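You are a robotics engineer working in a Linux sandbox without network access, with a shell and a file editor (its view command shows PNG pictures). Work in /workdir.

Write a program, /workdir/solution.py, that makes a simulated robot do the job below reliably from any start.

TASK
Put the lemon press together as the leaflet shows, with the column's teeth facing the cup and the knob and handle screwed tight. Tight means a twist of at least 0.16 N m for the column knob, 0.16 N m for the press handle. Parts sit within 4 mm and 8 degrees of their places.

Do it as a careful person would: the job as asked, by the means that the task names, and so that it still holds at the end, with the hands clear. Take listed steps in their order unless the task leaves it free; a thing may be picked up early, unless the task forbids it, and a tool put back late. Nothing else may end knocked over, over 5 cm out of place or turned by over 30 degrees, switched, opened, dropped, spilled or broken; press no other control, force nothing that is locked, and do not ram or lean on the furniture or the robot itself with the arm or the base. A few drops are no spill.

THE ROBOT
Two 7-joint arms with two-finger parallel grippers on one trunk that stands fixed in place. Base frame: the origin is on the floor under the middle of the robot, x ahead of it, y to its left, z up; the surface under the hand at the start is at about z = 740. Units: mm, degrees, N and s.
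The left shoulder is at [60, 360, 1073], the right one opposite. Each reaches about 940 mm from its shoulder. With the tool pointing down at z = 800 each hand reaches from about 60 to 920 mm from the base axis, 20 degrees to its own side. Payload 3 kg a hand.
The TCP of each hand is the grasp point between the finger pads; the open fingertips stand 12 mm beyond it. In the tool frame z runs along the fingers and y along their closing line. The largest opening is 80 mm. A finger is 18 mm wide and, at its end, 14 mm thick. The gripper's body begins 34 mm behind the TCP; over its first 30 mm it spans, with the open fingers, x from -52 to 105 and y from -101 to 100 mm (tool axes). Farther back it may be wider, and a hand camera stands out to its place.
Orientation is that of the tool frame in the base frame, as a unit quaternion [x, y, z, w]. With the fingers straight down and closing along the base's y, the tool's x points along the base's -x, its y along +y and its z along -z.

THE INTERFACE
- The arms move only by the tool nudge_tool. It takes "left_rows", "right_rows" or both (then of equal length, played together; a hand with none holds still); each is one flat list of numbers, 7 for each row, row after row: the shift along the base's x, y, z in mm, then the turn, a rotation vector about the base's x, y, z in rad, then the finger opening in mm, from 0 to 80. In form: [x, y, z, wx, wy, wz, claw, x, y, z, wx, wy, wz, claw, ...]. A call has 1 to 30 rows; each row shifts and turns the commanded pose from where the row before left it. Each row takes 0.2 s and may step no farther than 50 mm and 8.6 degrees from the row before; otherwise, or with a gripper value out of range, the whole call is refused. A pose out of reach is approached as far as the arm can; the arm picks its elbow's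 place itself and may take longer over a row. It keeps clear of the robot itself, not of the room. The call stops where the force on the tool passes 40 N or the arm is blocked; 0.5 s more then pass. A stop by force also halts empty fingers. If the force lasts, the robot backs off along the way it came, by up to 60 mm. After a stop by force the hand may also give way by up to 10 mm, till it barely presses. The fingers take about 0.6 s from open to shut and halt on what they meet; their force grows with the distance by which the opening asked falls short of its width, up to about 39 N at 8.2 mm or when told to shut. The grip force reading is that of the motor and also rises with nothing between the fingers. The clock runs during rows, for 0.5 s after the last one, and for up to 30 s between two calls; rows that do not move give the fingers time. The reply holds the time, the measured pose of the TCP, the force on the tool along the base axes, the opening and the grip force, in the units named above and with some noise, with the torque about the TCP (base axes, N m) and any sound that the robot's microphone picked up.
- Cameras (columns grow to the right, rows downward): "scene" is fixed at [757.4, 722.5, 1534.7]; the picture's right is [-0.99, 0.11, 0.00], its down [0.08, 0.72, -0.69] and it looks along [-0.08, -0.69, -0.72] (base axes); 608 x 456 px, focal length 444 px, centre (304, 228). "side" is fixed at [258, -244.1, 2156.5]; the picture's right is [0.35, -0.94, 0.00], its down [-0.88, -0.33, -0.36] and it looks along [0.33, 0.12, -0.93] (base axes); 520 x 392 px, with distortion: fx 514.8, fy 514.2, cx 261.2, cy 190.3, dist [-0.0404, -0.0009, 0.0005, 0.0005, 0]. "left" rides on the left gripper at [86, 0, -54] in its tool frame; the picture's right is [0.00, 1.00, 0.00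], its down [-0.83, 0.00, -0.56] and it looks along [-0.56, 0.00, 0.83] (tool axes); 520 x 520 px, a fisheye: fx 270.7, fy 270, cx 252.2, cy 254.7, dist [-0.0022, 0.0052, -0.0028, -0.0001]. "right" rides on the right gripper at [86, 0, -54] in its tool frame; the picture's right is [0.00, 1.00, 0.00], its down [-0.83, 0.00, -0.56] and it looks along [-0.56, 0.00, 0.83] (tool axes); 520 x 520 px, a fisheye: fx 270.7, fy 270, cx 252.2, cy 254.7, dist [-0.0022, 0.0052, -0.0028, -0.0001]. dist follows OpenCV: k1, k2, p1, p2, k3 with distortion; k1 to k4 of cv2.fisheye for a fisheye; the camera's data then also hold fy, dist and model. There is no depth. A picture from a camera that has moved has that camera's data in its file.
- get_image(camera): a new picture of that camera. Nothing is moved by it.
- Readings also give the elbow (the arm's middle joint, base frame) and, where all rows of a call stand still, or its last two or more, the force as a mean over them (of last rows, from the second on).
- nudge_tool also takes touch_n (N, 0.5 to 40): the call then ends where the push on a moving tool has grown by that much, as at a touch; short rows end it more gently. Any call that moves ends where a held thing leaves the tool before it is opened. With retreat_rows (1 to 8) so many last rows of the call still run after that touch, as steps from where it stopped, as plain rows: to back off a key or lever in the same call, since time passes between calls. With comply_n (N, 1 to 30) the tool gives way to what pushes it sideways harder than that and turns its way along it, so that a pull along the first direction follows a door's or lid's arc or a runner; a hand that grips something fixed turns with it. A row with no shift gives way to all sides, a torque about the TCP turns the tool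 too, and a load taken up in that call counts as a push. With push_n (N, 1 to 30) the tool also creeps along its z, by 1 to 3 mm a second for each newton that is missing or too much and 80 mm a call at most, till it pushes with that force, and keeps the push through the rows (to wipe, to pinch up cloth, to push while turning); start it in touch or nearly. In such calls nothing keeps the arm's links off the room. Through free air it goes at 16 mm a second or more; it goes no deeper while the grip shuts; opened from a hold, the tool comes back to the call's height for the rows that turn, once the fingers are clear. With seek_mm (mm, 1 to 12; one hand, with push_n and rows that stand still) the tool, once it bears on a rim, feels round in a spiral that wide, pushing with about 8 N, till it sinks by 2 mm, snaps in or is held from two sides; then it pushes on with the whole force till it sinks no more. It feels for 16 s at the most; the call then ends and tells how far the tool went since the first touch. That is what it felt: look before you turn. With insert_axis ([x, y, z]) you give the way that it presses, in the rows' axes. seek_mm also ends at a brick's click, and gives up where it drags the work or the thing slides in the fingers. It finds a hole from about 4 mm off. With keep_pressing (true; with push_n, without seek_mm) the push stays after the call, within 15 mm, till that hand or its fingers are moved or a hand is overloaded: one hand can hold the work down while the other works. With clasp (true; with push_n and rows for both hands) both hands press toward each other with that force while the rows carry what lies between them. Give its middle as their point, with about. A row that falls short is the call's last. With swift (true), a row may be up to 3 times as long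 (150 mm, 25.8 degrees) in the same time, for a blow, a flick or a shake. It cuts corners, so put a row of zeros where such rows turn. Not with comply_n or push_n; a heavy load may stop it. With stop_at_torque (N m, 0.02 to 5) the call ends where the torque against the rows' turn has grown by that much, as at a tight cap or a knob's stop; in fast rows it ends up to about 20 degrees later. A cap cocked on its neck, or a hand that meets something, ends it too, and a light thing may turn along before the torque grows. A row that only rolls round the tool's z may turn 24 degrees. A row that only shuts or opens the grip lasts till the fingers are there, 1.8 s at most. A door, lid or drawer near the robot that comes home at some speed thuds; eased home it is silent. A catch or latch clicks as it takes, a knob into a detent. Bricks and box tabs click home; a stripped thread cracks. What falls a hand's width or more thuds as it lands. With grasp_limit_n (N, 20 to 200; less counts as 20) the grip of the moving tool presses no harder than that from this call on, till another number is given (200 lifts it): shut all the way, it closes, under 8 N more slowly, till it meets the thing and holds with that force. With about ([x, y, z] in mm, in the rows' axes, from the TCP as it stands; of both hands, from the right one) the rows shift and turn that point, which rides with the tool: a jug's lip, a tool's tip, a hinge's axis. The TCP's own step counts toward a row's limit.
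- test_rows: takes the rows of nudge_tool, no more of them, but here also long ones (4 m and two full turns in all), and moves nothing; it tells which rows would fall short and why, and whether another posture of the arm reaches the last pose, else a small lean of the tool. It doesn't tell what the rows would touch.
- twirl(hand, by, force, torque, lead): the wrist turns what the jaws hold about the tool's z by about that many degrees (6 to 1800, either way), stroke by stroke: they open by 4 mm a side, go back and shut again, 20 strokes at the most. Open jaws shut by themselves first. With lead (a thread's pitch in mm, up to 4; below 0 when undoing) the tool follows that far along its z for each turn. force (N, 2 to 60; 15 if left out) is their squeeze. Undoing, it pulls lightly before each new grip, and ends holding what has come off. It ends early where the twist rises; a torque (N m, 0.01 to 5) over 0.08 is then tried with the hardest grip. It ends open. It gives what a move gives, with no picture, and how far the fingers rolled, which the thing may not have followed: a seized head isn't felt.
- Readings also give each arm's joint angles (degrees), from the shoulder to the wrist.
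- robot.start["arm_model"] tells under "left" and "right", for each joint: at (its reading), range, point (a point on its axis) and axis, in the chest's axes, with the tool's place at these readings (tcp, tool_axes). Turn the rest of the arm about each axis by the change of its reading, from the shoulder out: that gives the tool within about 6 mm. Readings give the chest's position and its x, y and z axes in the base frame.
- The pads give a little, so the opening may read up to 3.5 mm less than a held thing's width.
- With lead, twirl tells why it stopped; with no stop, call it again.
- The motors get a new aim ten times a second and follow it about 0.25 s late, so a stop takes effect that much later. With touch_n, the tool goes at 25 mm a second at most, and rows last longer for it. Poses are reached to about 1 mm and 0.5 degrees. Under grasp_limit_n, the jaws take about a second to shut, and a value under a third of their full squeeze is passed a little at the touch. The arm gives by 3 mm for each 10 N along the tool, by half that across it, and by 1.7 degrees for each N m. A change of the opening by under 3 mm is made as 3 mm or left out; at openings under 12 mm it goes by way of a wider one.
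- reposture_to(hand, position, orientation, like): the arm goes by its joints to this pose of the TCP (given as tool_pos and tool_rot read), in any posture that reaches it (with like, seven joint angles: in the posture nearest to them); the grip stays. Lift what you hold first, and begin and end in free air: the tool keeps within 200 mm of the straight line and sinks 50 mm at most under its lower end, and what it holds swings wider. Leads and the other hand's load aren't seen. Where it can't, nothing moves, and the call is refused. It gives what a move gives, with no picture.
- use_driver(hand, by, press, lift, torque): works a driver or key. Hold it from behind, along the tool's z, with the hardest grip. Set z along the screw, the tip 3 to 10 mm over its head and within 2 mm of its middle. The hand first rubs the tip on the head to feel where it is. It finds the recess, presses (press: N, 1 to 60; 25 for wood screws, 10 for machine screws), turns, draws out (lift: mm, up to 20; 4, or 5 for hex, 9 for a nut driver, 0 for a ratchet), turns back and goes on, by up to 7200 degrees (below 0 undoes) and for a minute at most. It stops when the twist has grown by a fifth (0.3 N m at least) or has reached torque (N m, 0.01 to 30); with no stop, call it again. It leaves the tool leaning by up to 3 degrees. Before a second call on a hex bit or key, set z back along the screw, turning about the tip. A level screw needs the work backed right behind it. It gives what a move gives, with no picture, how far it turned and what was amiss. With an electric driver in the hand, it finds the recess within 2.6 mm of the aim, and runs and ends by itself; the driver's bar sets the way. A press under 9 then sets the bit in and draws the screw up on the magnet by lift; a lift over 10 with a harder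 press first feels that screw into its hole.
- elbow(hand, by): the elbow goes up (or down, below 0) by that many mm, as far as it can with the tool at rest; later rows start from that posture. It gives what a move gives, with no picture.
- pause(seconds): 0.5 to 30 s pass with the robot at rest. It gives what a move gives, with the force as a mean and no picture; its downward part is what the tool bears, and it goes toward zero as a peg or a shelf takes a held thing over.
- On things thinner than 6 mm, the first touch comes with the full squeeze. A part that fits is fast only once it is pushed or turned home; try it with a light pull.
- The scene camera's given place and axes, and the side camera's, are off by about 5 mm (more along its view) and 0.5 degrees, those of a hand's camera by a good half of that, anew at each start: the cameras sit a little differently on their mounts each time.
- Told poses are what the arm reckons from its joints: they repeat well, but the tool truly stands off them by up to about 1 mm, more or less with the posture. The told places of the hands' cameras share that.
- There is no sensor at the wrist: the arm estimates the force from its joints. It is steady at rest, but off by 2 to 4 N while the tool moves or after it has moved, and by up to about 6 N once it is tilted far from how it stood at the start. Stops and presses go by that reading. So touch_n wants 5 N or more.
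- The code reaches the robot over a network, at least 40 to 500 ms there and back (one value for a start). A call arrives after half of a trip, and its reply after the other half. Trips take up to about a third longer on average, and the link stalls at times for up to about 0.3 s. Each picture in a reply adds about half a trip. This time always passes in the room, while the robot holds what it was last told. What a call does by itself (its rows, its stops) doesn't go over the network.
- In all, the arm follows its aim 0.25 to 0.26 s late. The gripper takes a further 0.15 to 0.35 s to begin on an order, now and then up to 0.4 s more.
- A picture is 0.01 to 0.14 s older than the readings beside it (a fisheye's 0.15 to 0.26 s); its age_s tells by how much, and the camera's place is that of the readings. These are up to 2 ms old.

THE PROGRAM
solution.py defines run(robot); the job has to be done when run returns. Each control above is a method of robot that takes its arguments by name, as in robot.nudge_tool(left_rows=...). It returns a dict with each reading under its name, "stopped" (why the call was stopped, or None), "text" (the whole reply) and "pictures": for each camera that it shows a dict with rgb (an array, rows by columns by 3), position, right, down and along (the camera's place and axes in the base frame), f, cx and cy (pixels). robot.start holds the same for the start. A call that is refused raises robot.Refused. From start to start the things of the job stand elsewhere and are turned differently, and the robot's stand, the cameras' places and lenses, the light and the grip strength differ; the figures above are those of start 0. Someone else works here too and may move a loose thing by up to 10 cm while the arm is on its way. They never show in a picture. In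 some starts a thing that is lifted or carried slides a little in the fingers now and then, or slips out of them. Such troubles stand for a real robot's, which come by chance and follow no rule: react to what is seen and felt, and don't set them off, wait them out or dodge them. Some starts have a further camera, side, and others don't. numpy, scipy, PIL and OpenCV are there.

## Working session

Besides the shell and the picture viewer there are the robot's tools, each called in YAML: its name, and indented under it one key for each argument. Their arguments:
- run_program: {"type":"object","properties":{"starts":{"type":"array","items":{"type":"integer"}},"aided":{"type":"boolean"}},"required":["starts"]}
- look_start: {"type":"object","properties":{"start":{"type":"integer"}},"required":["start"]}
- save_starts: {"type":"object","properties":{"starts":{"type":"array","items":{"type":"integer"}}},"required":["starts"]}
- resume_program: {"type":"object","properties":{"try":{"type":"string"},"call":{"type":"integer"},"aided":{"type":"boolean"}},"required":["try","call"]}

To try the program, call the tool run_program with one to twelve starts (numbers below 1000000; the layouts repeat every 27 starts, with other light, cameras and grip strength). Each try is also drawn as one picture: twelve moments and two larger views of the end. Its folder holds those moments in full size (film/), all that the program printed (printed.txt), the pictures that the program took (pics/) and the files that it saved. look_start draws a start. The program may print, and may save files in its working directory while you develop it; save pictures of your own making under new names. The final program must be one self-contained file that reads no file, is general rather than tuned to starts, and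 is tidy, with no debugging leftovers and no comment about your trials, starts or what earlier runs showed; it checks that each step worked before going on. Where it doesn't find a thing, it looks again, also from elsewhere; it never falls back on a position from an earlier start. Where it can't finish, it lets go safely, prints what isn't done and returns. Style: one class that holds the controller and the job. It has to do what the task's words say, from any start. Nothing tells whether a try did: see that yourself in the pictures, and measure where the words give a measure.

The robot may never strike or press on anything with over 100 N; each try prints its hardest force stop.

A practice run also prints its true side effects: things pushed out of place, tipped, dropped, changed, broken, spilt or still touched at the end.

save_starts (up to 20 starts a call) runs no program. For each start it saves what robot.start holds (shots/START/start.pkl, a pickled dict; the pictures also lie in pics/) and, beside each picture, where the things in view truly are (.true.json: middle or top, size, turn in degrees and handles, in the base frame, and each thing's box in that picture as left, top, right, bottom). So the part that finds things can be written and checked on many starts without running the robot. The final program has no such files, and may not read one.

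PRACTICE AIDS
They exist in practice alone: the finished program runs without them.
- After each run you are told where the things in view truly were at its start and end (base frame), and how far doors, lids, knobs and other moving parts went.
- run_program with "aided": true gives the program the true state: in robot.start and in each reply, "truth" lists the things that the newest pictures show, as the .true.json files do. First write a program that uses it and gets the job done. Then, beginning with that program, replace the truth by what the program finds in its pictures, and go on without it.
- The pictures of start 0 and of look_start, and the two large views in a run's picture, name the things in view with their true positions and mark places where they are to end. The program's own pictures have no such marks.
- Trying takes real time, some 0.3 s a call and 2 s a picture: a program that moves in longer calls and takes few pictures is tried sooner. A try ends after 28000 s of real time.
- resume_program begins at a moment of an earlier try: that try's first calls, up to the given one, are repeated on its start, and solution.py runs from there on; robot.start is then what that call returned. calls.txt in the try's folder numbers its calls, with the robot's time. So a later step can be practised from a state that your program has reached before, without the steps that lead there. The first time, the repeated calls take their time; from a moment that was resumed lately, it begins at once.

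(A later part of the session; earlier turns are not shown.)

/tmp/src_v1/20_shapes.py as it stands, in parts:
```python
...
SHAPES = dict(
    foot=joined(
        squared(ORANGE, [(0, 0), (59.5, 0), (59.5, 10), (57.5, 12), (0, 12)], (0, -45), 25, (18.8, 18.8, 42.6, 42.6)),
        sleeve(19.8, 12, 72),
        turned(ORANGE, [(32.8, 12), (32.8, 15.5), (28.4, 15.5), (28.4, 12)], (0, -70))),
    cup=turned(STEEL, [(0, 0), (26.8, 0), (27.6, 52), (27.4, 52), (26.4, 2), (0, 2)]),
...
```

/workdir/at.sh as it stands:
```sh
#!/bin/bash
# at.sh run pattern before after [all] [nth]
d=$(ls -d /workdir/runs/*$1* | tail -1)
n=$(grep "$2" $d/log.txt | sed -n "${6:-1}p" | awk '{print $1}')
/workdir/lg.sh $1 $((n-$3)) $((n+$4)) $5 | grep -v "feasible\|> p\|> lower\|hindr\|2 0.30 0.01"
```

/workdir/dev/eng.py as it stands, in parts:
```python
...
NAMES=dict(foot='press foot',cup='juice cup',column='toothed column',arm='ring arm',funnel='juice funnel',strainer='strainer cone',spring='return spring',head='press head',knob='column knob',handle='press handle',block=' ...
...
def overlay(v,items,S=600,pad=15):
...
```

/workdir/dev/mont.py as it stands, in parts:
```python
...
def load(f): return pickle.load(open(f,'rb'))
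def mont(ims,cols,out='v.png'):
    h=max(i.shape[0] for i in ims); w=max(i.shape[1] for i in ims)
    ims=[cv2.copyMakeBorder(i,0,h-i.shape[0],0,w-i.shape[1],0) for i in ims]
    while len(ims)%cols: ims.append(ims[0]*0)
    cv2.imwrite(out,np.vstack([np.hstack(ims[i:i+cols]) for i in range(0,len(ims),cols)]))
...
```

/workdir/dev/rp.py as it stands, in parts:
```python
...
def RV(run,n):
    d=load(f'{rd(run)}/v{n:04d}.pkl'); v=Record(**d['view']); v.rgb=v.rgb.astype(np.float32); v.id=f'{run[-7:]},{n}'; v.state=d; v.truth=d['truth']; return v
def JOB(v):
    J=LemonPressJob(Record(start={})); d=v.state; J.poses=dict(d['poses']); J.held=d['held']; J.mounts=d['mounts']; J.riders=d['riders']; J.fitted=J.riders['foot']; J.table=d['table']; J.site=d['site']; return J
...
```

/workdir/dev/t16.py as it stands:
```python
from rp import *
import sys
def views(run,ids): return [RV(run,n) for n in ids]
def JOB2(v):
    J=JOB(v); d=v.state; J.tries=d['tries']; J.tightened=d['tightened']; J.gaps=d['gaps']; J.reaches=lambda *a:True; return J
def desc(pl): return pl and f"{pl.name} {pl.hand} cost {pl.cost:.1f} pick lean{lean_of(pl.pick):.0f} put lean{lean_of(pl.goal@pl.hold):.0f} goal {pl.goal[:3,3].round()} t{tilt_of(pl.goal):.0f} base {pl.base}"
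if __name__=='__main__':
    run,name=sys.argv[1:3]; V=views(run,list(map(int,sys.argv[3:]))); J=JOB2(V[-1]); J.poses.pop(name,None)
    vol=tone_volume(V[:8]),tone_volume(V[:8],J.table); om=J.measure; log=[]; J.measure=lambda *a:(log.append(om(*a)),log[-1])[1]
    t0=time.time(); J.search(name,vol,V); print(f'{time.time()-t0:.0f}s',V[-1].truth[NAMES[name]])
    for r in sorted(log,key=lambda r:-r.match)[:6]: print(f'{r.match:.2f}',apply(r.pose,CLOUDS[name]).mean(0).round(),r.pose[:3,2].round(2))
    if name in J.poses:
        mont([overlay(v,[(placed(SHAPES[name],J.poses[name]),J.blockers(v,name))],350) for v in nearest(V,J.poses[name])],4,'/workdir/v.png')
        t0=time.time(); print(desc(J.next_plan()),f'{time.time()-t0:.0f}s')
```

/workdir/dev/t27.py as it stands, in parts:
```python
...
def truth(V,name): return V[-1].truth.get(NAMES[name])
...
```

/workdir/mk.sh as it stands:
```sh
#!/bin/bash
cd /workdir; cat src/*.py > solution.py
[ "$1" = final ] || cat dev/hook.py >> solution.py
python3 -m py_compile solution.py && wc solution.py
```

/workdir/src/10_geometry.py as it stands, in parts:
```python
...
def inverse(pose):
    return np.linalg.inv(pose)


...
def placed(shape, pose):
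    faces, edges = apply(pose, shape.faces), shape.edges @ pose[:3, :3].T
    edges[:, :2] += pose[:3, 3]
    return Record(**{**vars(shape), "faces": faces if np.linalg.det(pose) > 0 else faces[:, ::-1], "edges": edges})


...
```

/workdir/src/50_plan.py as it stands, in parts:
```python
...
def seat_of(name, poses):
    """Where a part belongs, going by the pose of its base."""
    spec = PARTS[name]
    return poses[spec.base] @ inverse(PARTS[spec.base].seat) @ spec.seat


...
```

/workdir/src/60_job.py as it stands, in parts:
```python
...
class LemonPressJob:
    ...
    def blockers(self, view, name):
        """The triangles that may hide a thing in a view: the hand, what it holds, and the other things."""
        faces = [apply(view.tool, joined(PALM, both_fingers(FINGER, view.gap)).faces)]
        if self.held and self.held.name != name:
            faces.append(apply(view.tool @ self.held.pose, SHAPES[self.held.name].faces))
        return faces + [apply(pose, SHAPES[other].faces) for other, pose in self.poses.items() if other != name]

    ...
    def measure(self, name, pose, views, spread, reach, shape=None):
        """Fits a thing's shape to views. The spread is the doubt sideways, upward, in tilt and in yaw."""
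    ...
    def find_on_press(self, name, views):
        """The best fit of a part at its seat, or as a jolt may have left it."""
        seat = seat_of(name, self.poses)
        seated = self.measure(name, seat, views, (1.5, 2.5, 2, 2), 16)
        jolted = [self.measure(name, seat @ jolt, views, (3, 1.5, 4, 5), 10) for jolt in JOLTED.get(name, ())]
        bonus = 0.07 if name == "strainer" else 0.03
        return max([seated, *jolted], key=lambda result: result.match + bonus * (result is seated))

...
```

```bash
cd /workdir && sed -n 381,760p src/60_job*; cat dev/hook.py
```

```text
            result = name in self.fitted and self.find_on_press(name, views)
            if result and result.match >= GOOD_MATCH:
                del self.fitted[name]
                self.put(name, result.pose)
        for name in self.loose_parts():
            if self.base_is_ready(name) and self.in_place(name) and (name not in SCREWED or name in self.tightened):
                self.fitted[name] = inverse(self.poses["foot"]) @ self.poses[name]

    # ------------------------------------------------------------ planning

    def at_turn_of(self, name, poses, site):
        """The things as they will stand when a part's turn has come."""
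        earlier = [other for other in STEPS[:STEPS.index(name)] if other not in self.fitted]
        return {**poses, **{other: site @ PARTS[other].seat for other in earlier}}

    def grips(self, name, hand, poses, upright=False):
        """The best holds in which a hand can take a part from among these things, and what each costs."""
        spec = PARTS[name]
        picks = poses[name] @ spec.holds[(lean_of(spec.holds) < 1) | (not upright)]
        cost = np.zeros(len(picks))
        if spec.is_round and not upright:                       # at a stretch, the fingers' very ends will do
            short = picks.copy()
            short[:, :2, 3] -= 12 * picks[:, :2, 2]
            picks, cost = np.concatenate([picks, short]), np.r_[cost, cost + 3]
        lifts = np.maximum(TABLE + 2 - lowest(picks, FINGERTIPS), 0)
        picks[:, 2, 3] += lifts
        cost = cost + lifts / 3 + reach_cost(hand, picks, 60)
        usable = np.isfinite(cost) & (lifts < 9) & (abs(picks[:, 2, 1]) < 0.25) & (lean_of(picks) < 52)
        groups = body_points(hand, picks[usable], spec.opening)
        cost = cost[usable] + crowding(groups, self.obstacles(without(poses, name)))
        cost[np.isinf(crowding(groups[1:], height_map({name: poses[name]})))] = np.inf
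        best = np.argsort(cost)[:min(40, np.sum(cost < TOO_HARD))]
        return inverse(poses[name]) @ picks[usable][best], cost[best]

    def grasp_cost(self, name, poses):
        return min(self.grips(name, hand, poses)[1].min(initial=np.inf) for hand in HANDS)

    def plans(self, name, goals, poses, prices=0.0, base=None, held=None):
        """Ways to bring a part to one of the goals with one grasp, or with the one that it is held in; cheapest first."""
        spec, heights = PARTS[name], self.obstacles(without(poses, name))
        rise = spec.entry - spec.let_go + 20 if base else 40
        plans, on_thread = [], base and name in SCREWED
        for hand in [held.hand] if held else HANDS:
            holds, cost = (inverse(held.pose)[None], 0) if held else self.grips(name, hand, poses, on_thread)
            puts = goals[:, None] @ holds
            rolls = posture(hand, puts).roll
            rolling = abs(rolls - posture(hand, poses[name] @ holds).roll) / 300
            rolling += 12 * ramp(rolls, 60, -30) * bool(on_thread)      # the first stroke wants room
            cost = cost + np.reshape(prices, (-1, 1)) + rolling + reach_cost(hand, puts, rise)
            best = np.unravel_index(np.argsort(cost, None)[:min(400, np.isfinite(cost).sum())], cost.shape)
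            cost = cost[best] + crowding(body_points(hand, puts[best], spec.width + 8), heights)
            plans += [Record(name=name, hand=hand, pick=poses[name] @ holds[j], hold=holds[j], goal=goals[i], base=base,
                             rise=rise, cost=total) for i, j, total in zip(*best, cost) if np.isfinite(total)]
        return sorted(plans, key=lambda plan: plan.cost)

    def seating_plans(self, name, poses):
        spec = PARTS[name]
        goals = seat_of(name, poses) @ frame((0, 0, spec.let_go)) @ spins(name, 15)
        return self.plans(name, goals, poses, base=spec.base)

    def aside_plans(self, name, for_part=None):
        """Ways to set a part on a free spot from which it can be seated, and where it is out of another's way."""
        others = without(self.poses, name)
        pose = self.tool(self.held.hand) @ self.held.pose if self.held else self.poses[name]
        taken = height_map(others) + height_map(without({"foot": self.site}, name)) + ~self.table > 0
        spots = lattice(range(580, 800, 25), range(-350, 476, 25), [0] if PARTS[name].is_round else range(0, 360, 45))
        room = room_about(apply(spots, CLOUDS[name][::20]), taken)
        reach = np.min([length(spots[:, :2, 3] - SHOULDERS[hand][:2]) for hand in HANDS], 0)
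        ranks = np.where(room > 15, 4 * ramp(room, 70, 15) + 4 * ramp(reach, 680, 800), np.inf)
        ranks += length(spots[:, :2, 3] - pose[:2, 3]) / 200
        ways = (spins(name, 30)[:, None] @ stances(name, pose)).reshape(-1, 4, 4)
        goals, prices = np.zeros((0, 4, 4)), []
        while len(goals) < 24 * len(ways) and np.isfinite(ranks.min()):
            index = ranks.argmin()
            there, options = {**others, name: spots[index]}, spots[index] @ ways
            price = ranks[index]
            if for_part and self.grasp_cost(for_part, without(there, *self.movable_things(name, for_part))) > HARD:
                price += 30
            if name != "foot":
                price += cheapest(self.seating_plans(name, self.at_turn_of(name, there, self.site)), 30)
            lying, aslant = options[:, 2, 2] < 0.75, options[:, 2, 2] < 0.99
            prices.extend(price + 4 * aslant + lying * (20 + 10 * options[:, 0, 2]))
            goals = np.concatenate([goals, options])
            ranks[length(spots[:, :2, 3] - spots[index, :2, 3]) + 40 * length(spots[:, 0, :2] - spots[index, 0, :2]) < 55] = np.inf
        prices = np.where(room_about(apply(goals, CLOUDS[name][::20]), taken) > 12, prices, np.inf)
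        return self.plans(name, goals, {**others, name: pose}, prices, held=self.held)

    def feasible(self, plans):
        """The first of the plans that the robot's own reckoning agrees with. Many tries call for another way."""
        if plans and self.tries[plans[0].name] > 2:
            plans = plans[7 * (self.tries[plans[0].name] - 2):] or plans
        for plan in plans[:3] + plans[3:120:6]:
            put = plan.goal @ plan.hold
            level = max(plan.pick[2, 3] + 50, put[2, 3] + plan.rise)
            over = [shifted(pose, z=level - pose[2, 3]) for pose in (plan.pick, put)]
            if self.reaches(plan.hand, [over[0], plan.pick, *over, put]):
                return plan
        return None

    def movable_things(self, *apart_from):
        names = self.loose_parts() + ["foot"] * (not self.fitted)
        return [name for name in names if name not in apart_from]

    def hindrances(self, name):
        """What had best be moved before a part is grasped."""
        near = sorted(self.movable_things(name), key=lambda other: length((self.poses[other] - self.poses[name])[:2, 3]))
        best, least = (), self.grasp_cost(name, self.poses)
        for group in (group for count in (1, 2, 3) for group in itertools.combinations(near[:5], count)):
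            bother = sum(DETOUR[other] for other in group) / 3
            cost = bother + self.grasp_cost(name, without(self.poses, *group)) if bother < least else np.inf
            best, least = (group, cost) if cost < least else (best, least)
        return sorted(best, key=lambda other: self.grasp_cost(other, self.poses) + DETOUR[other] / 3)

    def clearing_plan(self, name):
        """The move that frees the way to a part, if it needs one."""
        return next(filter(None, (self.feasible(self.aside_plans(other, name)) for other in self.hindrances(name))), None)

    def crossed_by(self, sites):
        """For each site of the foot, which of the loose parts are in its way."""
        loose = [name for name in self.loose_parts() if name not in self.riders["block"]]
        rooms = [room_about(apply(sites, FOOTPRINT), height_map({name: self.poses[name]}) > 0) for name in loose]
        return [list(itertools.compress(loose, room < 14)) for room in np.transpose(rooms)]

    def site_cost(self, site, in_the_way):
        """What it would cost to bring the foot to a site and to build the press there."""
        poses = without(self.poses, *in_the_way)
        cost = 0 if np.allclose(site, poses["foot"]) else cheapest(self.plans("foot", site[None], poses), np.inf) / 2
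        for name in STEPS[1:]:
            if name in poses:
                cost += cheapest(self.seating_plans(name, self.at_turn_of(name, poses, site)), DETOUR[name])
        return cost

    def choose_site(self):
        """Where both hands can best work on the foot."""
        sites = np.concatenate([[self.poses["foot"]], lattice(range(590, 800, 22), range(-154, 199, 22), range(0, 360, 20))])
        outlines, crossed = apply(sites, FOOTPRINT), [[]] + self.crossed_by(sites[1:])
        price = 1 + length(outlines - outlines[0]).mean(1) / 60 + [6 * len(names) for names in crossed]
        fixed = without(self.poses, *(name for name in STEPS if name not in self.riders["block"]))
        price[room_about(outlines, height_map(fixed) + ~self.table > 0) < 12] = np.inf
        price[0] = 0
        ranks = price.copy()
        for name in STEPS[1:]:
            spec = PARTS[name]
            goals = (sites @ spec.seat)[:, None, None] @ spins(name, 90)[:, None]
            costs = [np.full(len(sites), DETOUR[name])]
            for hand in HANDS:
                holds, cost = self.grips(name, hand, self.poses, name in SCREWED)
                costs.append((cost[:8] + reach_cost(hand, goals @ holds[:8], spec.entry + 20)).min((1, 2), initial=np.inf))
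            ranks += np.min(costs, 0)
        over_stud = (sites @ PARTS["handle"].seat)[:, None] @ grasps((0, 0, 100), SQUARE, 0)
        ranks += np.minimum(*(reach_cost(hand, over_stud, 40).min(1) for hand in HANDS))
        ranks[0] = 0 if np.isfinite(ranks[0]) else np.inf
        options = []
        for _ in range(16):
            index = ranks.argmin()
            options.append((price[index] + self.site_cost(sites[index], crossed[index]), index))
            ranks[length(outlines - outlines[index]).mean(1) < 28 * (index > 0) + 1e-6] = np.inf
        return sites[min(options)[1]]

    def preparations(self):
        """The moves that come before the next step: fetching what would be out of reach, and placing the foot."""
        if self.site is None:
            self.site = self.choose_site()
        if self.fitted or length(apply(self.site, FOOTPRINT) - apply(self.poses["foot"], FOOTPRINT)).mean() < 14:
            self.site = self.poses["foot"]
        in_the_way = [] if self.site is self.poses["foot"] else self.crossed_by(self.site[None])[0]
        for name in self.loose_parts():
            alone = self.at_turn_of(name, without(self.poses, *self.movable_things(name)), self.site)
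            if name in in_the_way or name != self.loose_parts()[0] and self.grasp_cost(name, alone) > HARD:
                yield self.clearing_plan(name) or self.feasible(self.aside_plans(name))
        if self.site is not self.poses["foot"] and not in_the_way:
            yield self.feasible(self.plans("foot", self.site[None], self.poses)) or self.clearing_plan("foot")
        self.site = self.poses["foot"]

    def next_plan(self):
        """The move that is due, going by where everything now is."""
        if self.held:
            return self.feasible(self.aside_plans(self.held.name))
        name = self.loose_parts()[0]
        for other in self.loose_parts():
            under = self.movable_things(other) + [*self.fitted, "foot"] * (other != name)
            plan = lies_on(other, under, self.poses) and self.feasible(self.aside_plans(other))
            if plan:
                return plan
        over_it = [other for other in STEPS[STEPS.index(name):] if other in self.fitted and other != "spring"]
        if over_it:
            return self.feasible(self.aside_plans(over_it[-1]))
        plan = next(filter(None, self.preparations()), None)
        plan = plan or self.clearing_plan(name) or self.feasible(self.seating_plans(name, self.poses))
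        if not plan and name == "column":                       # it stands safest in the foot, till it is turned there
            turned_seats = seat_of(name, self.poses) @ np.array([standing(0, 0, 0, yaw) for yaw in SQUARE])
            plan = self.feasible(self.plans(name, turned_seats, self.poses, base="foot"))
        return plan or self.feasible(self.aside_plans(name))

    # ------------------------------------------------------------ handling

    def grasp(self, plan):
        """Shuts the fingers on a part, after a look at its neighbours and a close look at it."""
        name, hand, spec = plan.name, plan.hand, PARTS[plan.name]
        self.gaps[hand] = spec.opening
        self.go(hand, shifted(plan.pick, z=55), stay_up=True)
        self.watch(self.look(hand))
        self.go(hand, shifted(plan.pick, z=55))
        if self.locate(name, [self.look(hand)], (4, 0.3, 0.3, 3), 20) < GOOD_MATCH:
            self.forget(name)
            raise InterruptedError(f"the {name} is not where it was")
        pick = self.poses[name] @ plan.hold
        if length((pick - plan.pick)[:3, 3]) > 25 or length(turn_of(inverse(pick) @ plan.pick)) > 25:
            raise InterruptedError(f"the {name} stands otherwise than was thought")
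        self.settle(hand, shifted(pick, z=30))
        self.move(hand, pick, 5, touch_n=8)
        if self.tool(hand)[2, 3] < pick[2, 3] + 3:
            self.settle(hand, pick, 2)
            self.set_gap(hand, 0)
        if abs(self.readings[hand + "_finger_gap"] - spec.width) > 4:
            self.set_gap(hand, spec.opening)
            self.move(hand, shifted(pick, z=55), 9)
            self.forget(name)
            raise InterruptedError(f"the fingers missed the {name}")

    def lift(self, plan):
        """Takes the grasped part up a little, off its thread if need be, and looks how it sits in the fingers."""
        name, hand = plan.name, plan.hand
        on_thread = name in SCREWED and self.base_is_ready(name) and length(self.seat_error(name)[:3, 3]) < 20
        in_hand = inverse(self.tool(hand)) @ self.poses.pop(name)
        self.held = Record(name=name, hand=hand, pose=shifted(in_hand, y=-(in_hand @ plan.hold)[1, 3]), match=0.65)
        for riders in self.riders.values():
            riders.pop(name, None)
        if on_thread:
            self.unscrew(name, hand)
        self.move(hand, shifted(self.tool(hand), z=45 if name == "column" else 22), 6)
        self.locate_held([self.look(hand)])

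    def lower(self, plan):
        """Brings the held part down on its base, or on the table, feeling about if it does not go all the way.

        Returns the pose in which it should come to rest.
        """
        name, hand, base, spec = plan.name, plan.hand, plan.base, PARTS[plan.name]
        rise, depth = (spec.entry - spec.let_go + 7, 3) if base else (10 if name == "foot" else 25, 14)
        on_base = inverse(self.poses[base]) @ plan.goal if base else None

        def goal():
            return self.poses[base] @ on_base if base else plan.goal

        def tool_at(*offset):                                   # the foot sags in the fingers, and the table rights it
            return shifted(goal(), *offset) @ (plan.hold if name == "foot" else inverse(self.held.pose))

        def is_down():
            return (self.tool(hand) @ self.held.pose - goal())[2, 3] < spec.slack

        views = self.look_about(hand, tool_at(0, 0, rise)) if base else []
        for offset in PROBES:
            self.go(hand, tool_at(0, 0, rise + 8))
            views.append(self.look(hand))
            self.locate_held(views)
            if base and self.locate(base, views, (1.5, 0.8, 0.7, 1.2)) < POOR_MATCH:
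                raise InterruptedError(f"the {base} is not where it was")
            self.settle(hand, tool_at(*offset, rise), 4 if base else 1)
            self.move(hand, tool_at(*offset, -depth), 4, touch_n=spec.touch)
            if not base or not is_down():
                self.locate_held([self.look(hand)])
            if is_down():
                return shifted(goal(), z=-spec.let_go) if base else self.tool(hand) @ self.held.pose
            self.move(hand, tool_at(*offset, rise), 6)
            views = []
        raise InterruptedError(f"the {name} does not go down")

    def release(self, hand, gap):
        """Opens the fingers by stages: a sudden release may jolt the press."""
        grip = self.readings[hand + "_finger_gap"]
        for stage in (grip - 2, grip + 1, gap):
            self.set_gap(hand, max(stage, 0))

    def let_go(self):
        """Opens the fingers a little and draws the hand up."""
        (name, hand), self.held = (self.held.name, self.held.hand), None
        self.release(hand, max(self.readings[hand + "_finger_gap"], PARTS[name].width) + 9)
        self.move(hand, shifted(self.tool(hand), z=45), 9)

    def roll(self, hand, axis, angle, sink):
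        """Rolls the tool clockwise about a thread's axis, and down it. Returns the torque against that turn."""
        self.move(hand, axis @ standing(0, 0, -sink, -angle) @ inverse(axis) @ self.tool(hand))
        return dot(self.readings[hand + "_torque"], axis[:3, 2])

    def screw_down(self, plan):
        """Runs the knob or the handle down its thread, stroke by stroke, till the twist passes TIGHT for a while.

        The torque reading is rough, so it counts from that of the first two turns, which are free.
        """
        name, hand, spec = plan.name, plan.hand, PARTS[plan.name]
        axis = self.tool(hand) @ self.held.pose
        axis = axis @ standing(0, 0, 0, 120 - posture(hand, axis @ plan.hold).roll)
        torques, excess = [], 0.0
        for _ in range(18):
            self.roll(hand, axis, 0, 1)
            for _ in range(round((posture(hand, self.tool(hand)).roll + 120) / 30)):
                torques.append(self.roll(hand, axis, 30, PITCH / 12))
                excess = max(0, excess + torques[-1] - np.mean(torques[:24]) - TIGHT) * (len(torques) > 24)
                if excess > 0.5:
                    self.tightened.add(name)
                    break
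            self.roll(hand, axis, -2, 1.5)                      # a column that hangs in the grip would drop and jolt
            if name in self.tightened:
                return
            self.release(hand, spec.width + 12)
            self.settle(hand, shifted(axis, z=-min(len(torques) * PITCH / 12, spec.let_go)) @ plan.hold)
            self.set_gap(hand, 0)

    def unscrew(self, name, hand):
        self.tightened.discard(name)
        for _ in range(5):
            if "come off" in (self.call("twirl", hand=hand, by=-900, force=60, lead=-PITCH) or ""):
                return
        self.let_go()
        raise RuntimeError(f"the {name} has to come off again, but does not")

    def carry_out(self, plan):
        """Moves a part as planned, and looks where it then is."""
        name, hand = plan.name, plan.hand
        if not self.held:
            self.grasp(plan)
            self.lift(plan)
        pose = self.lower(plan)
        if plan.base and name in SCREWED:
            self.screw_down(plan)
        self.let_go()
        self.put(name, pose)
        views = self.look_about(hand, self.tool(hand)) + (self.look_round_press(hand) if plan.base else [])
        self.park(hand)
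        if self.locate(name, views, (1.5, 1.5, 2, 2), 16) < GOOD_MATCH:
            self.forget(name)
            raise InterruptedError(f"the {name} is not where it was put")
        if plan.base:
            self.take_stock(views)

    # ------------------------------------------------------------ the job

    def assemble(self):
        unsure = True
        while self.loose_parts():
            if unsure and not self.held:
                self.survey()
                unsure = False
                continue
            plan = self.next_plan()
            if not plan or self.tries[plan.name] >= MOST_TRIES:
                raise RuntimeError(f"there is no way to fit the {self.loose_parts()[0]}")
            self.tries[plan.name] += 1
            try:
                self.carry_out(plan)
            except InterruptedError as trouble:
                print(f"Looking again: {trouble}.")
                unsure = True
                if not self.held:
                    self.park(plan.hand)

    def run(self):
        try:
            self.assemble()
            print("The press is put together.")
        except (RuntimeError, self.robot.Refused) as trouble:
            print(f"Stopped: {trouble}. Not fitted: {', '.join(self.loose_parts())}.")
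        with contextlib.suppress(InterruptedError):
            if self.held:
                self.move(self.held.hand, shifted(self.tool(self.held.hand), z=-350), 4, touch_n=PARTS[self.held.name].touch)
                self.let_go()
        for hand in HANDS:
            self.park(hand)


def run(robot):
    LemonPressJob(robot).run()


# ================= DEV HOOK
import pickle as _pk, time as _time, traceback as _tb, copy as _copy
_NAMES=dict(foot='press foot',cup='juice cup',column='toothed column',arm='ring arm',funnel='juice funnel',strainer='strainer cone',spring='return spring',head='press head',knob='column knob',handle='press handle',block='drying block',leaflet='press leaflet')
_OFF={'foot':(0,45),'arm':(0,49),'funnel':(-11.5,0),'head':(-10.5,43.5)}
_S=Record(f=None,depth=0,n=0,truth={},job=None,short=[])
def _log(t):
    if _S.f is None: _S.f=open('log.txt','w')
    _S.f.write(f"{_S.n:4d} {_S.job.readings['clock']:6.1f} "+'  '*_S.depth+t+'\n'); _S.f.flush()
def _p(p): return f"({p[0,3]:.1f},{p[1,3]:.1f},{p[2,3]:.1f} y{yaw_of(p):.1f} t{tilt_of(p):.1f})"
def _tp(p):
    q=p@inverse(DOWN); return f"({p[0,3]:.1f},{p[1,3]:.1f},{p[2,3]:.1f} y{yaw_of(q):.1f} t{tilt_of(q):.1f})"
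def _a(a):
    if isinstance(a,np.ndarray): return (_p(a) if a[2,2]>0 else _tp(a)) if a.shape==(4,4) else 'arr'
    if isinstance(a,Record):
        if hasattr(a,'hold'): return f"<{a.name} {a.hand} cost {a.cost:.1f} goal{_p(a.goal)} hold{_tp(a.hold)}>"
        if hasattr(a,'rgb'): return f'v{a.id}'
        if hasattr(a,'match'): return f"m{a.match:.2f} s{a.seen:.2f}"+(_p(a.pose) if hasattr(a,'pose') else '')
        return 'rec'
    if isinstance(a,(list,tuple)): return '['+' '.join(_a(x) for x in a[:8])+']'
    if isinstance(a,dict): return 'dict'
    if isinstance(a,float): return f'{a:.2f}'
    return str(a)
def _err(n,p):
    t=_S.truth.get(_NAMES[n])
    if not t: return ''
    tp=standing(*t['centre'][:2],t['foot_top_z'][0],t['yaw'])@frame((*_OFF.get(n,(0,0)),0))
    c=CLOUDS[n]; mid=apply(p,((c.min(0)+c.max(0))/2)[None])[0]; w=apply(p,c)
    e=mid-t['centre']
    return f" ERR({e[0]:.1f},{e[1]:.1f},{w[:,2].min()-t['foot_top_z'][0]:.1f} y{wrapped(yaw_of(p)-t['yaw']):.0f}) truetilt {t['tilt']} z{t['foot_top_z'][0]}"
def _wrap(name,quiet=False):
    if not hasattr(LemonPressJob,name): return
    f=getattr(LemonPressJob,name)
    def g(self,*a,**k):
        head=name+' '+' '.join(_a(x) for x in a)+' '.join(f' {x}={_a(y)}' for x,y in k.items())
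        if not quiet: _log('> '+head)
        _S.depth+=1; t0=_time.process_time()
        try: r=f(self,*a,**k)
        except (InterruptedError,RuntimeError) as e:
            if not hasattr(e,'logged'): e.logged=1; _log(f'!! {e}'); _S.short.append(f'!!@{_S.n}')
            raise
        finally: _S.depth-=1
        extra=''
        if name in('locate','search') and a[0] in self.poses: extra=_p(self.poses[a[0]])+_err(a[0],self.poses[a[0]])
        if name=='locate_held' and self.held:
            p=self.tool(self.held.hand)@self.held.pose; extra=f"inhand {self.held.pose[:3,3].round(1)} world"+_p(p)+_err(self.held.name,p)
        if name=='take_stock': extra=' '.join(self.fitted)
        if name=='next_plan' and r and not r.base: _S.short.append(f"aside:{r.name}")
        dt=_time.process_time()-t0
        _log(('' if quiet else '< ')+(head if quiet else name)+' = '+_a(r)+' '+extra+(f' cpu{dt:.0f}' if dt>3 else ''))
        return r
    setattr(LemonPressJob,name,g)
for _n in 'survey carry_out grasp lift lower screw_down unscrew let_go park watch take_stock'.split(): _wrap(_n)
for _n in 'locate locate_held search choose_site next_plan feasible hindrances find_on_press find_in_block'.split(): _wrap(_n,True)
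_roll=LemonPressJob.roll
def _r(self,hand,axis,angle,*a):
    r=_roll(self,hand,axis,angle,*a); t=_S.truth.get(_NAMES[self.held.name])
    if angle==-2 and t: _log(f"stroke true {t['centre']} y{t['yaw']} t{t['tilt']}")
    return r
LemonPressJob.roll=_r
_fit=fit
def fit(sights,axes,spread,reach):
    r=_fit(sights,axes,spread,reach)
    if not _S.mute: m=inverse(axes)@r.motion@axes; _log(f"  fit m{r.match:.2f} s{r.seen:.2f} d{m[:3,3].round(1)} r{turn_of(m).round(1)}")
    return r
_S.mute=False
def _muted(name):
    f=getattr(LemonPressJob,name)
    def g(self,*a,**k):
        was=_S.mute; _S.mute=True
        try: return f(self,*a,**k)
        finally: _S.mute=was
    setattr(LemonPressJob,name,g)
_muted('search'); _muted('find_on_press')
_S.was=None
def _jolt():
    J=_S.job
    if 'strainer' not in J.fitted or _NAMES['strainer'] not in _S.truth: _S.was=None; return
    f,t=_S.truth[_NAMES['funnel']],_S.truth[_NAMES['strainer']]; now=np.array([f['yaw'],t['yaw'],t['tilt']])
    if _S.was is not None and abs(wrapped(now-_S.was)).max()>4: m=f'JOLT@{_S.n}{wrapped(now-_S.was)}'; _S.short.append(m); _log(m)
    _S.was=now
class _Robot:
    def __init__(s,robot): s.r=robot; s.start=robot.start; s.Refused=robot.Refused
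    def __getattr__(s,control):
        def g(**k):
            L=getattr(s.r,control)(**k); _S.n+=1
            for t in L.get('truth') or []: _S.truth[t['name']]=t
            _jolt()
            if control not in('get_image','test_rows'): _S.job.readings.update(L); _logcall(_S.job,control,k,L['stopped'],L)
            return L
        return g
def _logcall(self,control,k,r,L):
    if control!='get_image':
        h='left' if 'left_rows' in k or k.get('hand')=='left' else 'right' if 'right_rows' in k or k.get('hand')=='right' else (self.held.hand if self.held else 'left')
        o={x:y for x,y in k.items() if not x.endswith('_rows') and x!='hand'}
        sound=' '.join(l for l in L['text'].split('\n') if 'sound' in l or 'hear' in l)
        _log(f". {control[:5]} {h[0]} {_tp(self.tool(h))} g{L[h+'_finger_gap']}/{L[h+'_grip_force']:.0f} F{L[h+'_wrist_force']} T{L[h+'_torque']} E{[int(x) for x in L[h+'_elbow'][1:]]} Q{[int(x) for x in L[h+'_joint angles'][:6]]} q7={L[h+'_joint angles'][6]} {o or ''} {'STOP '+r if r else ''} {sound}"+(' TXT '+L['text'].split('\n')[0] if control=='twirl' else ''))
        if r and 'as much as was asked' not in r and 'left the tool' not in r and control!='twirl': _S.short.append(f'STOP@{_S.n}:'+r.split('): ')[-1][:26])
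_look=LemonPressJob.look
def _l(self,hand):
    v=_look(self,hand); v.id=_S.n
    _pk.dump(dict(view={**vars(v),'rgb':v.rgb.astype(np.uint8)},poses=self.poses,held=self.held,mounts=self.mounts,riders=self.riders,truth=dict(_S.truth),table=self.table,site=self.site,tries=self.tries,tightened=self.tightened,gaps=self.gaps),open(f'v{v.id:04d}.pkl','wb'))
    return v
LemonPressJob.look=_l
def run(robot):
    J=_S.job=LemonPressJob(_Robot(robot)); t0=_time.time()
    if 'PREP' in globals(): PREP(J)
    try: J.run()
    except Exception: print(_tb.format_exc()[-900:])
    bad=_S.short
    print(f"calls {_S.n} wall {_time.time()-t0:.0f}s",' | '.join(bad)[:700])
```

```bash
cd /workdir && cat dev/t15.py dev/t23.py dev/t27.py dev/alib.py | head -120; ./at.sh 040_start59 "find_on_press strainer" 0 0 | head; grep -n "find_on_press strainer" runs/040_start59/log.txt | cut -c1-220
```

```text
from rp import *
for run,ids in (('031_start31',(284,286,289,291,293)),('031_start31',(334,336,340,342,344)),('031_start31',(498,500,503,505,507)),('031_start31',(610,613,616,618,620)),('031_start27',(350,352,356,358,360))):
    V=[RV(run,n) for n in ids]; J=JOB(V[-1]); om=J.measure; log=[]
    J.measure=lambda *a:(log.append(om(*a)),log[-1])[1]
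    for n in JOLTED:
        log.clear(); t0=time.time(); r=J.find_on_press(n,V); seat=seat_of(n,J.poses); t=V[-1].truth[NAMES[n]]
        f=lambda r:(lambda e:f"m{r.match:.2f} d{e[:3,3].round(0)} t{tilt_of(e):.0f} y{yaw_of(e):.0f}")(inverse(seat)@r.pose)
        print(ids[0],n,f'{time.time()-t0:.0f}s','seat',f(log[0]),'| best',' ; '.join(f(x) for x in sorted(log[1:],key=lambda x:-x.match)[:3]),'| true',t['yaw'],t['tilt'])
        J.put(n,r.pose)
from rp import *
import re,sys
def groups(run):
    L=open(rd(run)+'/log.txt').read()
    for m in re.finditer(r'> take_stock \[(.*?)\]',L): yield [int(x[1:]) for x in m.group(1).split()]
H=dict(seat=[np.eye(4)],tip=JOLTED['strainer'][:36],
  edge=[standing(0,0,6,yaw)@frame((-4,0,0),(0,14,0)) for yaw in range(0,360,30)],
  rim=[standing(0,0,11,yaw)@frame((r,0,0)) for r,n in((3,90),(12,45),(20,24),(28,18)) for yaw in range(0,360,n)])
for run in sys.argv[1:]:
  for ids in groups(run):
    V=[RV(run,n) for n in ids]; v=max(V,key=lambda v:int(v.id.split(',')[1])); J=JOB(v); t=v.truth[NAMES['strainer']]
    if t['centre'][2]<850 or 'funnel' not in J.poses: continue
    seat=seat_of('strainer',J.poses); out=[]
    for k,hs in H.items():
        rs=[J.measure('strainer',seat@h,V,*(((1.5,2.5,2,2),16) if k=='seat' else ((3,1.5,4,5),10))) for h in hs]
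        far=[r for r in rs if k=='seat' or tilt_of(inverse(seat)@r.pose)>7 or length((inverse(seat)@r.pose)[:3,3])>4.5]
        r=max(far,key=lambda r:r.match); c=apply(r.pose,np.array([[0,0,18.]]))[0]
        out.append(f"{k} {r.match:.2f} e{length(c-t['centre']):.0f} t{tilt_of(r.pose):.0f}")
    print(run[-2:],ids[0],'H' if 'head' in J.poses and J.poses['head'][2,3]>850 else ' ','true z',t['centre'][2],'t',t['tilt'],'|',' | '.join(out),flush=True)
"""offline search + plan for every drop"""
from t16 import *
import re
def events(run):
    L=open(rd(run)+'/log.txt').read()
    for m in re.finditer(r'^ *(\d+) .*!! the (\w+) slipped',L,re.M):
        n,name=int(m.group(1)),m.group(2)
        s=re.search(r'^ *(\d+) .*search '+name+' arr',L[m.end():],re.M)
        if not s: continue
        ids=[i for i in range(n,int(s.group(1))+1) if os.path.exists(f'{rd(run)}/v{i:04d}.pkl')]
        yield name,ids
def case(run,name,ids):
    V=views(run,ids); J=JOB2(V[-1]); J.poses.pop(name,None); return V,J
def truth(V,name): return V[-1].truth.get(NAMES[name])
def mid(name,p): c=CLOUDS[name]; return apply(p,((c.min(0)+c.max(0))/2)[None])[0]
if __name__=='__main__':
  ims=[]
  for a in sys.argv[1:]:
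    run,_,only=a.partition(':')
    for name,ids in events(run):
        if only and name!=only: continue
        V,J=case(run,name,ids); t=truth(V,name); vol=tone_volume(V[:8]),tone_volume(V[:8],J.table); t0=time.time()
        om=J.measure; log=[]; J.measure=lambda *a:(log.append(om(*a)),log[-1])[1]
        J.search(name,vol,V); p=J.poses.get(name); dt=time.time()-t0; m=log[-1].match; best=max(r.match for r in log)
        out=f"{run} {name}@{ids[0]} true {t['centre']} t{t['tilt']} | {dt:.0f}s best {best:.2f} "
        if p is not None:
            out+=f"m{m:.2f} err {length(mid(name,p)-t['centre']):.0f} t{tilt_of(p):.0f} -> {desc(J.next_plan())}"
        print(out,flush=True)
        q=p if p is not None and length(mid(name,p)-t['centre'])<20 else standing(*t['centre'])@frame(-CLOUDS[name].mean(0))
        ims+=[overlay(v,[(placed(SHAPES[name],q),J.blockers(v,name))],300,30) for v in nearest(V,q)[:2]]
  mont(ims,4,'/workdir/v.png')
OFF={'press foot':(0,45),'ring arm':(0,51),'juice funnel':(-11.5,0),'press head':(-10.5,43.5)}
PARK={'left':[520,400,1080],'right':[520,-400,1080]}
class A(X):
    def frame(s,n):
        t=s.truth[n]; R=Rz(t['yaw']); o=np.array(t['centre'])+R@[*OFF.get(n,(0,0)),0]; o[2]=t['foot_top_z'][0]; return o,t['yaw']
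    def yaw(s,h):
        if not hasattr(s,'yw'): s.yw={'left':0,'right':0}
        R=s.pose(h)[1]@DOWN.T; y=np.degrees(np.arctan2(R[1,0],R[0,0])); q=s.last[h+'_joint angles'][6]
        ref=(q-15) if h=='left' else (15-q)
        return y+360*round((ref-y)/360)
    def to(s,h,p,yaw,**k):
        y0=s.yaw(h); p0=s.pose(h)[0]; n=max(1,math.ceil(abs(yaw-y0)/120))
        for i in range(1,n+1): r=s.go(h,p0+(np.array(p)-p0)*i/n,Rz(y0+(yaw-y0)*i/n)@DOWN,**k)
        return r
    def fine(s,h,p,yaw):
        for i in range(4):
            s.to(h,p,yaw)
            if np.linalg.norm(s.pose(h)[0]-p)<0.5: break
    def up(s,h,z=1060): s.go(h,[*s.pose(h)[0][:2],z],step=25)
    def wrap(s,h,y,sym=360):
        c=-50 if h=='left' else 50
        if sym<360: c=0
        return y+sym*round((c-y)/sym)
    def show(s,n): t=s.truth[n]; print('   ',n,t['centre'],t['yaw'],'tilt',t['tilt'],t['foot_top_z'])
    def pick(s,h,n,loc,ryaw,gap,sym=360,yaw=None,**k):
        o,y=s.frame(n); p=o+Rz(y)@np.array(loc,float); ty=s.wrap(h,y+ryaw,sym) if yaw is None else yaw
        s.up(h); s.to(h,[p[0],p[1],1060],ty,gap=gap); s.fine(h,p+[0,0,50],ty); s.pic(h,'pre_'+n.split()[-1])
        s.go(h,p,Rz(ty)@DOWN,step=8,touch_n=8); s.st(h,'at '+n)
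        s.grip(h,0,**k); s.st(h,'grip'); s.pic(h,'grip_'+n.split()[-1])
        s.rel=(Rz(-y)@(s.pose(h)[0]-o),s.yaw(h)-y)
        s.by(h,[0,0,45],step=5); s.upd(s.r.pause(seconds=.6)); s.st(h,'lifted'); s.pic(h,'held_'+n.split()[-1]); s.show(n)
    def side(s,h,n,c):
        o='left' if h=='right' else 'right'; sg=1 if o=='right' else -1
        R=Rz(90*sg)@Ry(-30)@DOWN
        s.look(o,np.array(c)+[0,-sg*300,20],R,'side_'+n)
    def park(s,h): s.up(h,1100); s.to(h,PARK[h],0)
    def place(s,h,n,o,y,hover,depth,free=False,safe=1060,**k):
        rp,ry=s.rel
        if free: ty=y; y=ty-ry
        else: ty=s.wrap(h,y+ry)
        p=np.array(o,float)+Rz(y)@rp
        s.up(h,safe); s.to(h,[p[0],p[1],safe],ty,step=25); s.fine(h,p+[0,0,hover],ty); s.st(h,'hover'); s.pic(h,'hover_'+n.split()[-1]); s.show(n)
        r=s.go(h,p+[0,0,-depth],Rz(ty)@DOWN,step=3,touch_n=7); s.st(h,f'down aim {p}'); s.pic(h,'down_'+n.split()[-1]); s.show(n)
    def release(s,h,n,extra=12):
        s.grip(h,min(80,s.last[h+'_finger_gap']+extra)); print('   ',[l for l in s.last['text'].split('\n') if 'sound' in l or 'hear' in l]); s.by(h,[0,0,50],step=8); s.pic(h,'rel_'+n.split()[-1]); s.show(n); s.up(h,1100)
 324 640.7 fit m0.73 s0.45 d[0.5 0.2 0.1] r[-0. -0. 0.1]
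 324 640.7 fit m0.63 s0.41 d[-0.4 0.2 -0. ] r[-0. 0. 0.3]
 324 640.7 fit m0.84 s0.98 d[-0.2 0.2 0.1] r[ 0. -0. 0.1]
 324 640.7 fit m0.70 s0.66 d[-0.4 -0.2 0.1] r[0. 0. 0.1]
 324 640.7 fit m0.95 s0.65 d[ 0.3 -0.3 0. ] r[-0. 0. 0.]
 324 640.7 find_on_press spring [v320 v322 v318 v316] = m0.33 s0.59(608.6,-17.1,863.9 y100.7 t2.1) 
 324 640.7 search spring [arr arr] [v300 v302 v304 v306 v310 v312 v314 v316] = None (657.2,299.6,756.4 y87.1 t87.7) ERR(1.1,-0.8,2.2 y88) truetilt 90 z737.0 cpu13
 324 640.7 > take_stock [v320 v322 v318 v316]
 324 640.7 find_on_press funnel [v320 v322 v318 v316] = m0.73 s0.37(677.1,-9.3,811.4 y99.2 t2.5) cpu4
 324 640.7 find_on_press strainer [v320 v322 v318 v316] = m0.64 s0.52(680.1,-9.7,851.3 y99.2 t2.3) cpu24
546: 324  640.7     find_on_press strainer [v320 v322 v318 v316] = m0.64 s0.52(680.1,-9.7,851.3 y99.2 t2.3)  cpu24
606: 361  731.4     find_on_press strainer [v351 v353 v355 v357 v359] = m0.64 s0.50(679.4,-8.5,850.9 y98.6 t2.4)  cpu29
669: 401  820.7     find_on_press strainer [v391 v393 v395 v397 v399] = m0.70 s0.21(680.4,-9.3,850.8 y99.4 t2.7)  cpu31
919: 604 1217.8     find_on_press strainer [v594 v596 v598 v600 v602] = m0.63 s0.21(681.0,-8.6,851.1 y99.4 t2.4)  cpu26
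994: 651 1341.9     find_on_press strainer [v647 v649 v643 v645] = m0.67 s0.27(680.9,-8.8,851.1 y99.6 t2.0)  cpu28
1229: 829 1681.7     find_on_press strainer [v819 v821 v823 v825 v827] = m0.67 s0.43(676.0,-4.3,859.2 y99.2 t7.3)  cpu31
1525:1000 2305.8     find_on_press strainer [v989 v991 v994 v996 v998] = m0.68 s0.21(679.1,-8.2,850.8 y99.2 t2.6)  cpu26
1769:1197 2695.3     find_on_press strainer [v1187 v1189 v1191 v1193 v1195] = m0.71 s0.23(680.5,-9.1,851.0 y99.0 t2.3)  cpu18
1949:1345 2976.3     find_on_press strainer [v1335 v1337 v1339 v1341 v1343] = m0.65 s0.44(675.3,-3.9,860.8 y123.0 t4.2)  cpu18
2184:1480 3549.1     find_on_press strainer [v1476 v1474 v1478 v1472] = m0.72 s0.43(678.3,-10.2,851.1 y99.3 t2.4)  cpu25
2249:1518 3636.0     find_on_press strainer [v1508 v1510 v1512 v1514 v1516] = m0.71 s0.21(678.3,-10.0,850.7 y99.7 t2.1)  cpu32
2501:1723 4035.5     find_on_press strainer [v1713 v1715 v1717 v1719 v1721] = m0.66 s0.22(678.6,-10.4,851.1 y99.3 t2.0)  cpu36
2685:1875 4329.6     find_on_press strainer [v1864 v1866 v1869 v1871 v1873] = m0.63 s0.33(678.0,-9.6,851.7 y99.4 t1.4)  cpu29
```

```bash
cd /workdir && cat dev/rp.py; grep -H "JOLT" runs/0[34]*/log.txt | cut -c1-140; ls runs | tail -40 | tr '\n' ' '
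```

```text
from eng import *
import time
np.set_printoptions(suppress=True,precision=2,linewidth=200)
def rd(run): return sorted(glob.glob(f'/workdir/runs/*{run}'))[-1]
def RV(run,n):
    d=load(f'{rd(run)}/v{n:04d}.pkl'); v=Record(**d['view']); v.rgb=v.rgb.astype(np.float32); v.id=f'{run[-7:]},{n}'; v.state=d; v.truth=d['truth']; return v
def JOB(v):
    J=LemonPressJob(Record(start={})); d=v.state; J.poses=dict(d['poses']); J.held=d['held']; J.mounts=d['mounts']; J.riders=d['riders']; J.fitted=J.riders['foot']; J.table=d['table']; J.site=d['site']; return J
def show(v,name,pose=None,S=500,pad=15):
    J=JOB(v)
    if pose is None: pose=v.tool@J.held.pose if J.held and J.held.name==name else J.poses[name]
    return overlay(v,[(placed(SHAPES[name],pose),J.blockers(v,name))],S,pad)
if __name__=='__main__':
    ims=[]
    for a in sys.argv[2:]:
        run,n,name=a.split(','); v=RV(run,int(n))
        ims.append(lab(cv2.resize(v.rgb[:,:,::-1].astype(np.uint8),(500,500)),v.id) if name=='raw' else show(v,name))
    mont(ims,int(sys.argv[1]),'/workdir/v.png')
runs/036_start27/log.txt: 532 1187.5       JOLT@532[-1. 23.  0.]
runs/036_start31/log.txt: 500  952.2     JOLT@500[ 4. 16.  0.]
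runs/036_start31/log.txt:1043 2162.6     JOLT@1043[-22.  68.  44.]
runs/036_start31/log.txt:1044 2164.4     JOLT@1044[  0.   3. -22.]
runs/036_start31/log.txt:1391 2994.4     JOLT@1391[ -4. -11.   0.]
runs/036_start31/log.txt:1574 3352.7     JOLT@1574[24. 24.  2.]
runs/036_start31/log.txt:1575 3354.2     JOLT@1575[-21. -21.   3.]
runs/036_start31/log.txt:1580 3360.8     JOLT@1580[  2. -10.  -5.]
runs/036_start31/log.txt:1583 3368.7   JOLT@1583[ 1. 17. -1.]
runs/036_start31/log.txt:1600 3394.8   JOLT@1600[-7. 29. 13.]
runs/036_start31/log.txt:1601 3397.9   JOLT@1601[  9. -42.   0.]
runs/036_start31/log.txt:1602 3397.9   JOLT@1602[-15.  17.  18.]
runs/036_start31/log.txt:1606 3407.0   JOLT@1606[56. 53.  3.]
runs/036_start31/log.txt:1607 3410.7     JOLT@1607[ 35. -10. -12.]
runs/036_start38/log.txt: 309  543.5     JOLT@309[ 0. 14.  0.]
024_start40 025_start40 026_start40 027_start40 028_start40 029_start40 030_start40 031_start27 031_start31 031_start36 031_start38 032_start31 033_start31 034_start31 035_start31 036_start27 036_start31 036_start36 036_start38 037_start31 038_start27 038_start31 038_start34 038_start36 039_start44 039_start45 039_start46 039_start47 039_start48 039_start49 039_start50 039_start51 040_start52 040_start53 040_start54 040_start55 040_start56 040_start57 040_start58 040_start59 
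```

```bash
cd /workdir && export OMP_NUM_THREADS=1 && ./mk.sh && python3 dev/rp.py 3 040_start59,819,strainer 040_start59,821,strainer 040_start59,823,strainer 040_start59,825,strainer 040_start59,827,strainer 040_start59,829,raw 2>&1 | tail -5
```

```text
 1589  9952 84536 solution.py
    d=load(f'{rd(run)}/v{n:04d}.pkl'); v=Record(**d['view']); v.rgb=v.rgb.astype(np.float32); v.id=f'{run[-7:]},{n}'; v.state=d; v.truth=d['truth']; return v
  File "/workdir/dev/mont.py", line 2, in load
    def load(f): return pickle.load(open(f,'rb'))
                                    ~~~~^^^^^^^^
FileNotFoundError: [Errno 2] No such file or directory: '/workdir/runs/040_start59/v0829.pkl'
```

```bash
cd /workdir && export OMP_NUM_THREADS=1 && cat > dev/t29.py <<'E'
from rp import *
run=sys.argv[1]; ids=[int(x) for x in sys.argv[2:]]
V=[RV(run,n) for n in ids]; J=JOB(V[-1]); seat=seat_of('strainer',J.poses)
s=J.measure('strainer',seat,V,(1.5,2.5,2,2),16); r=J.find_on_press('strainer',V)
print(s.match,s.seen,r.match,r.seen,(inverse(seat)@r.pose)[:3,3],V[-1].truth[NAMES['strainer']])
mont([overlay(v,[(placed(SHAPES['strainer'],p.pose),J.blockers(v,'strainer'))],330,25) for p in (s,r) for v in V],len(V),'/workdir/v.png')
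E
cd dev && python3 t29.py 040_start59 819 821 823 825 827
```

```text
0.6112157432553631 0.26639892904953144 0.6112157432553631 0.26639892904953144 [-0.33 -0.26  1.31] {'name': 'strainer cone', 'centre': [681.0, -10.0, 867.0], 'size': [74.0, 74.0, 36.0], 'yaw': -153.0, 'tilt': 1, 'foot_top_z': [848.0, 887.0]}
```

View /workdir/v.png

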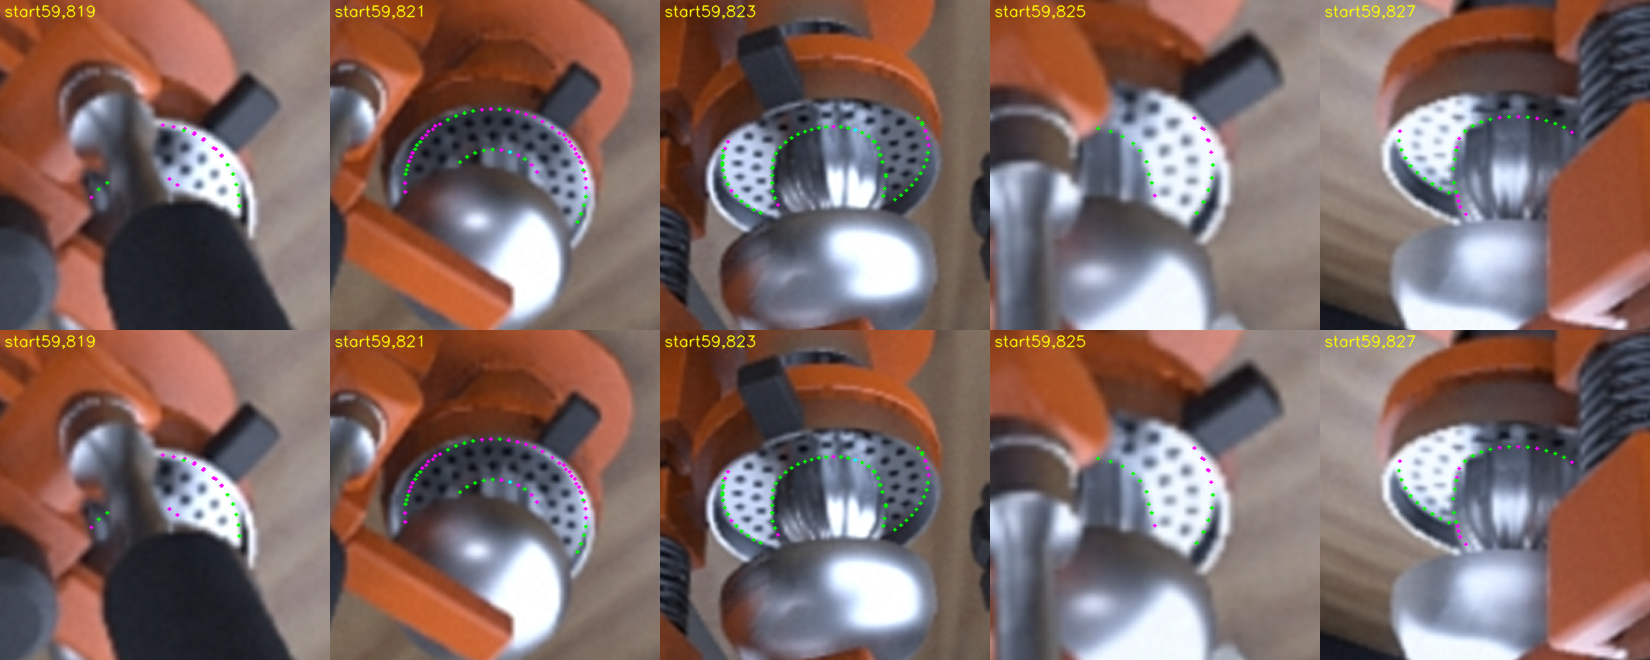

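```bash
cd /workdir/dev && export OMP_NUM_THREADS=1 && cat > t30.py <<'E'
from rp import *
import re,pickle
cases=[]
for d in sorted(glob.glob('/workdir/runs/03[1-9]*')+glob.glob('/workdir/runs/040*')):
    if not os.path.exists(d+'/log.txt'): continue
    run=os.path.basename(d); L=open(d+'/log.txt').read()
    for m in re.finditer(r'> take_stock \[(.*?)\]',L):
        ids=[int(x[1:]) for x in m.group(1).split()]
        s=load(f'{d}/v{max(ids):04d}.pkl'); t=s['truth'].get(NAMES['strainer'])
        if not t or 'strainer' not in s['poses'] or 'funnel' not in s['riders']['foot'] or t['centre'][2]<855: continue
        if 'strainer' not in s['riders']['foot']: continue
        off=t['tilt']>6 or t['centre'][2]>871
        cases.append((run,ids,off,len(s['riders']['foot']),t))
print(len(cases),sum(c[2] for c in cases)); print(Counter((c[2],c[3]) for c in cases))
pickle.dump(cases,open('cases30.pkl','wb'))
E
python3 t30.py
```

```text
109 6
Counter({(False, 6): 33, (False, 7): 28, (False, 5): 25, (False, 8): 17, (True, 7): 3, (True, 8): 2, (True, 6): 1})
```

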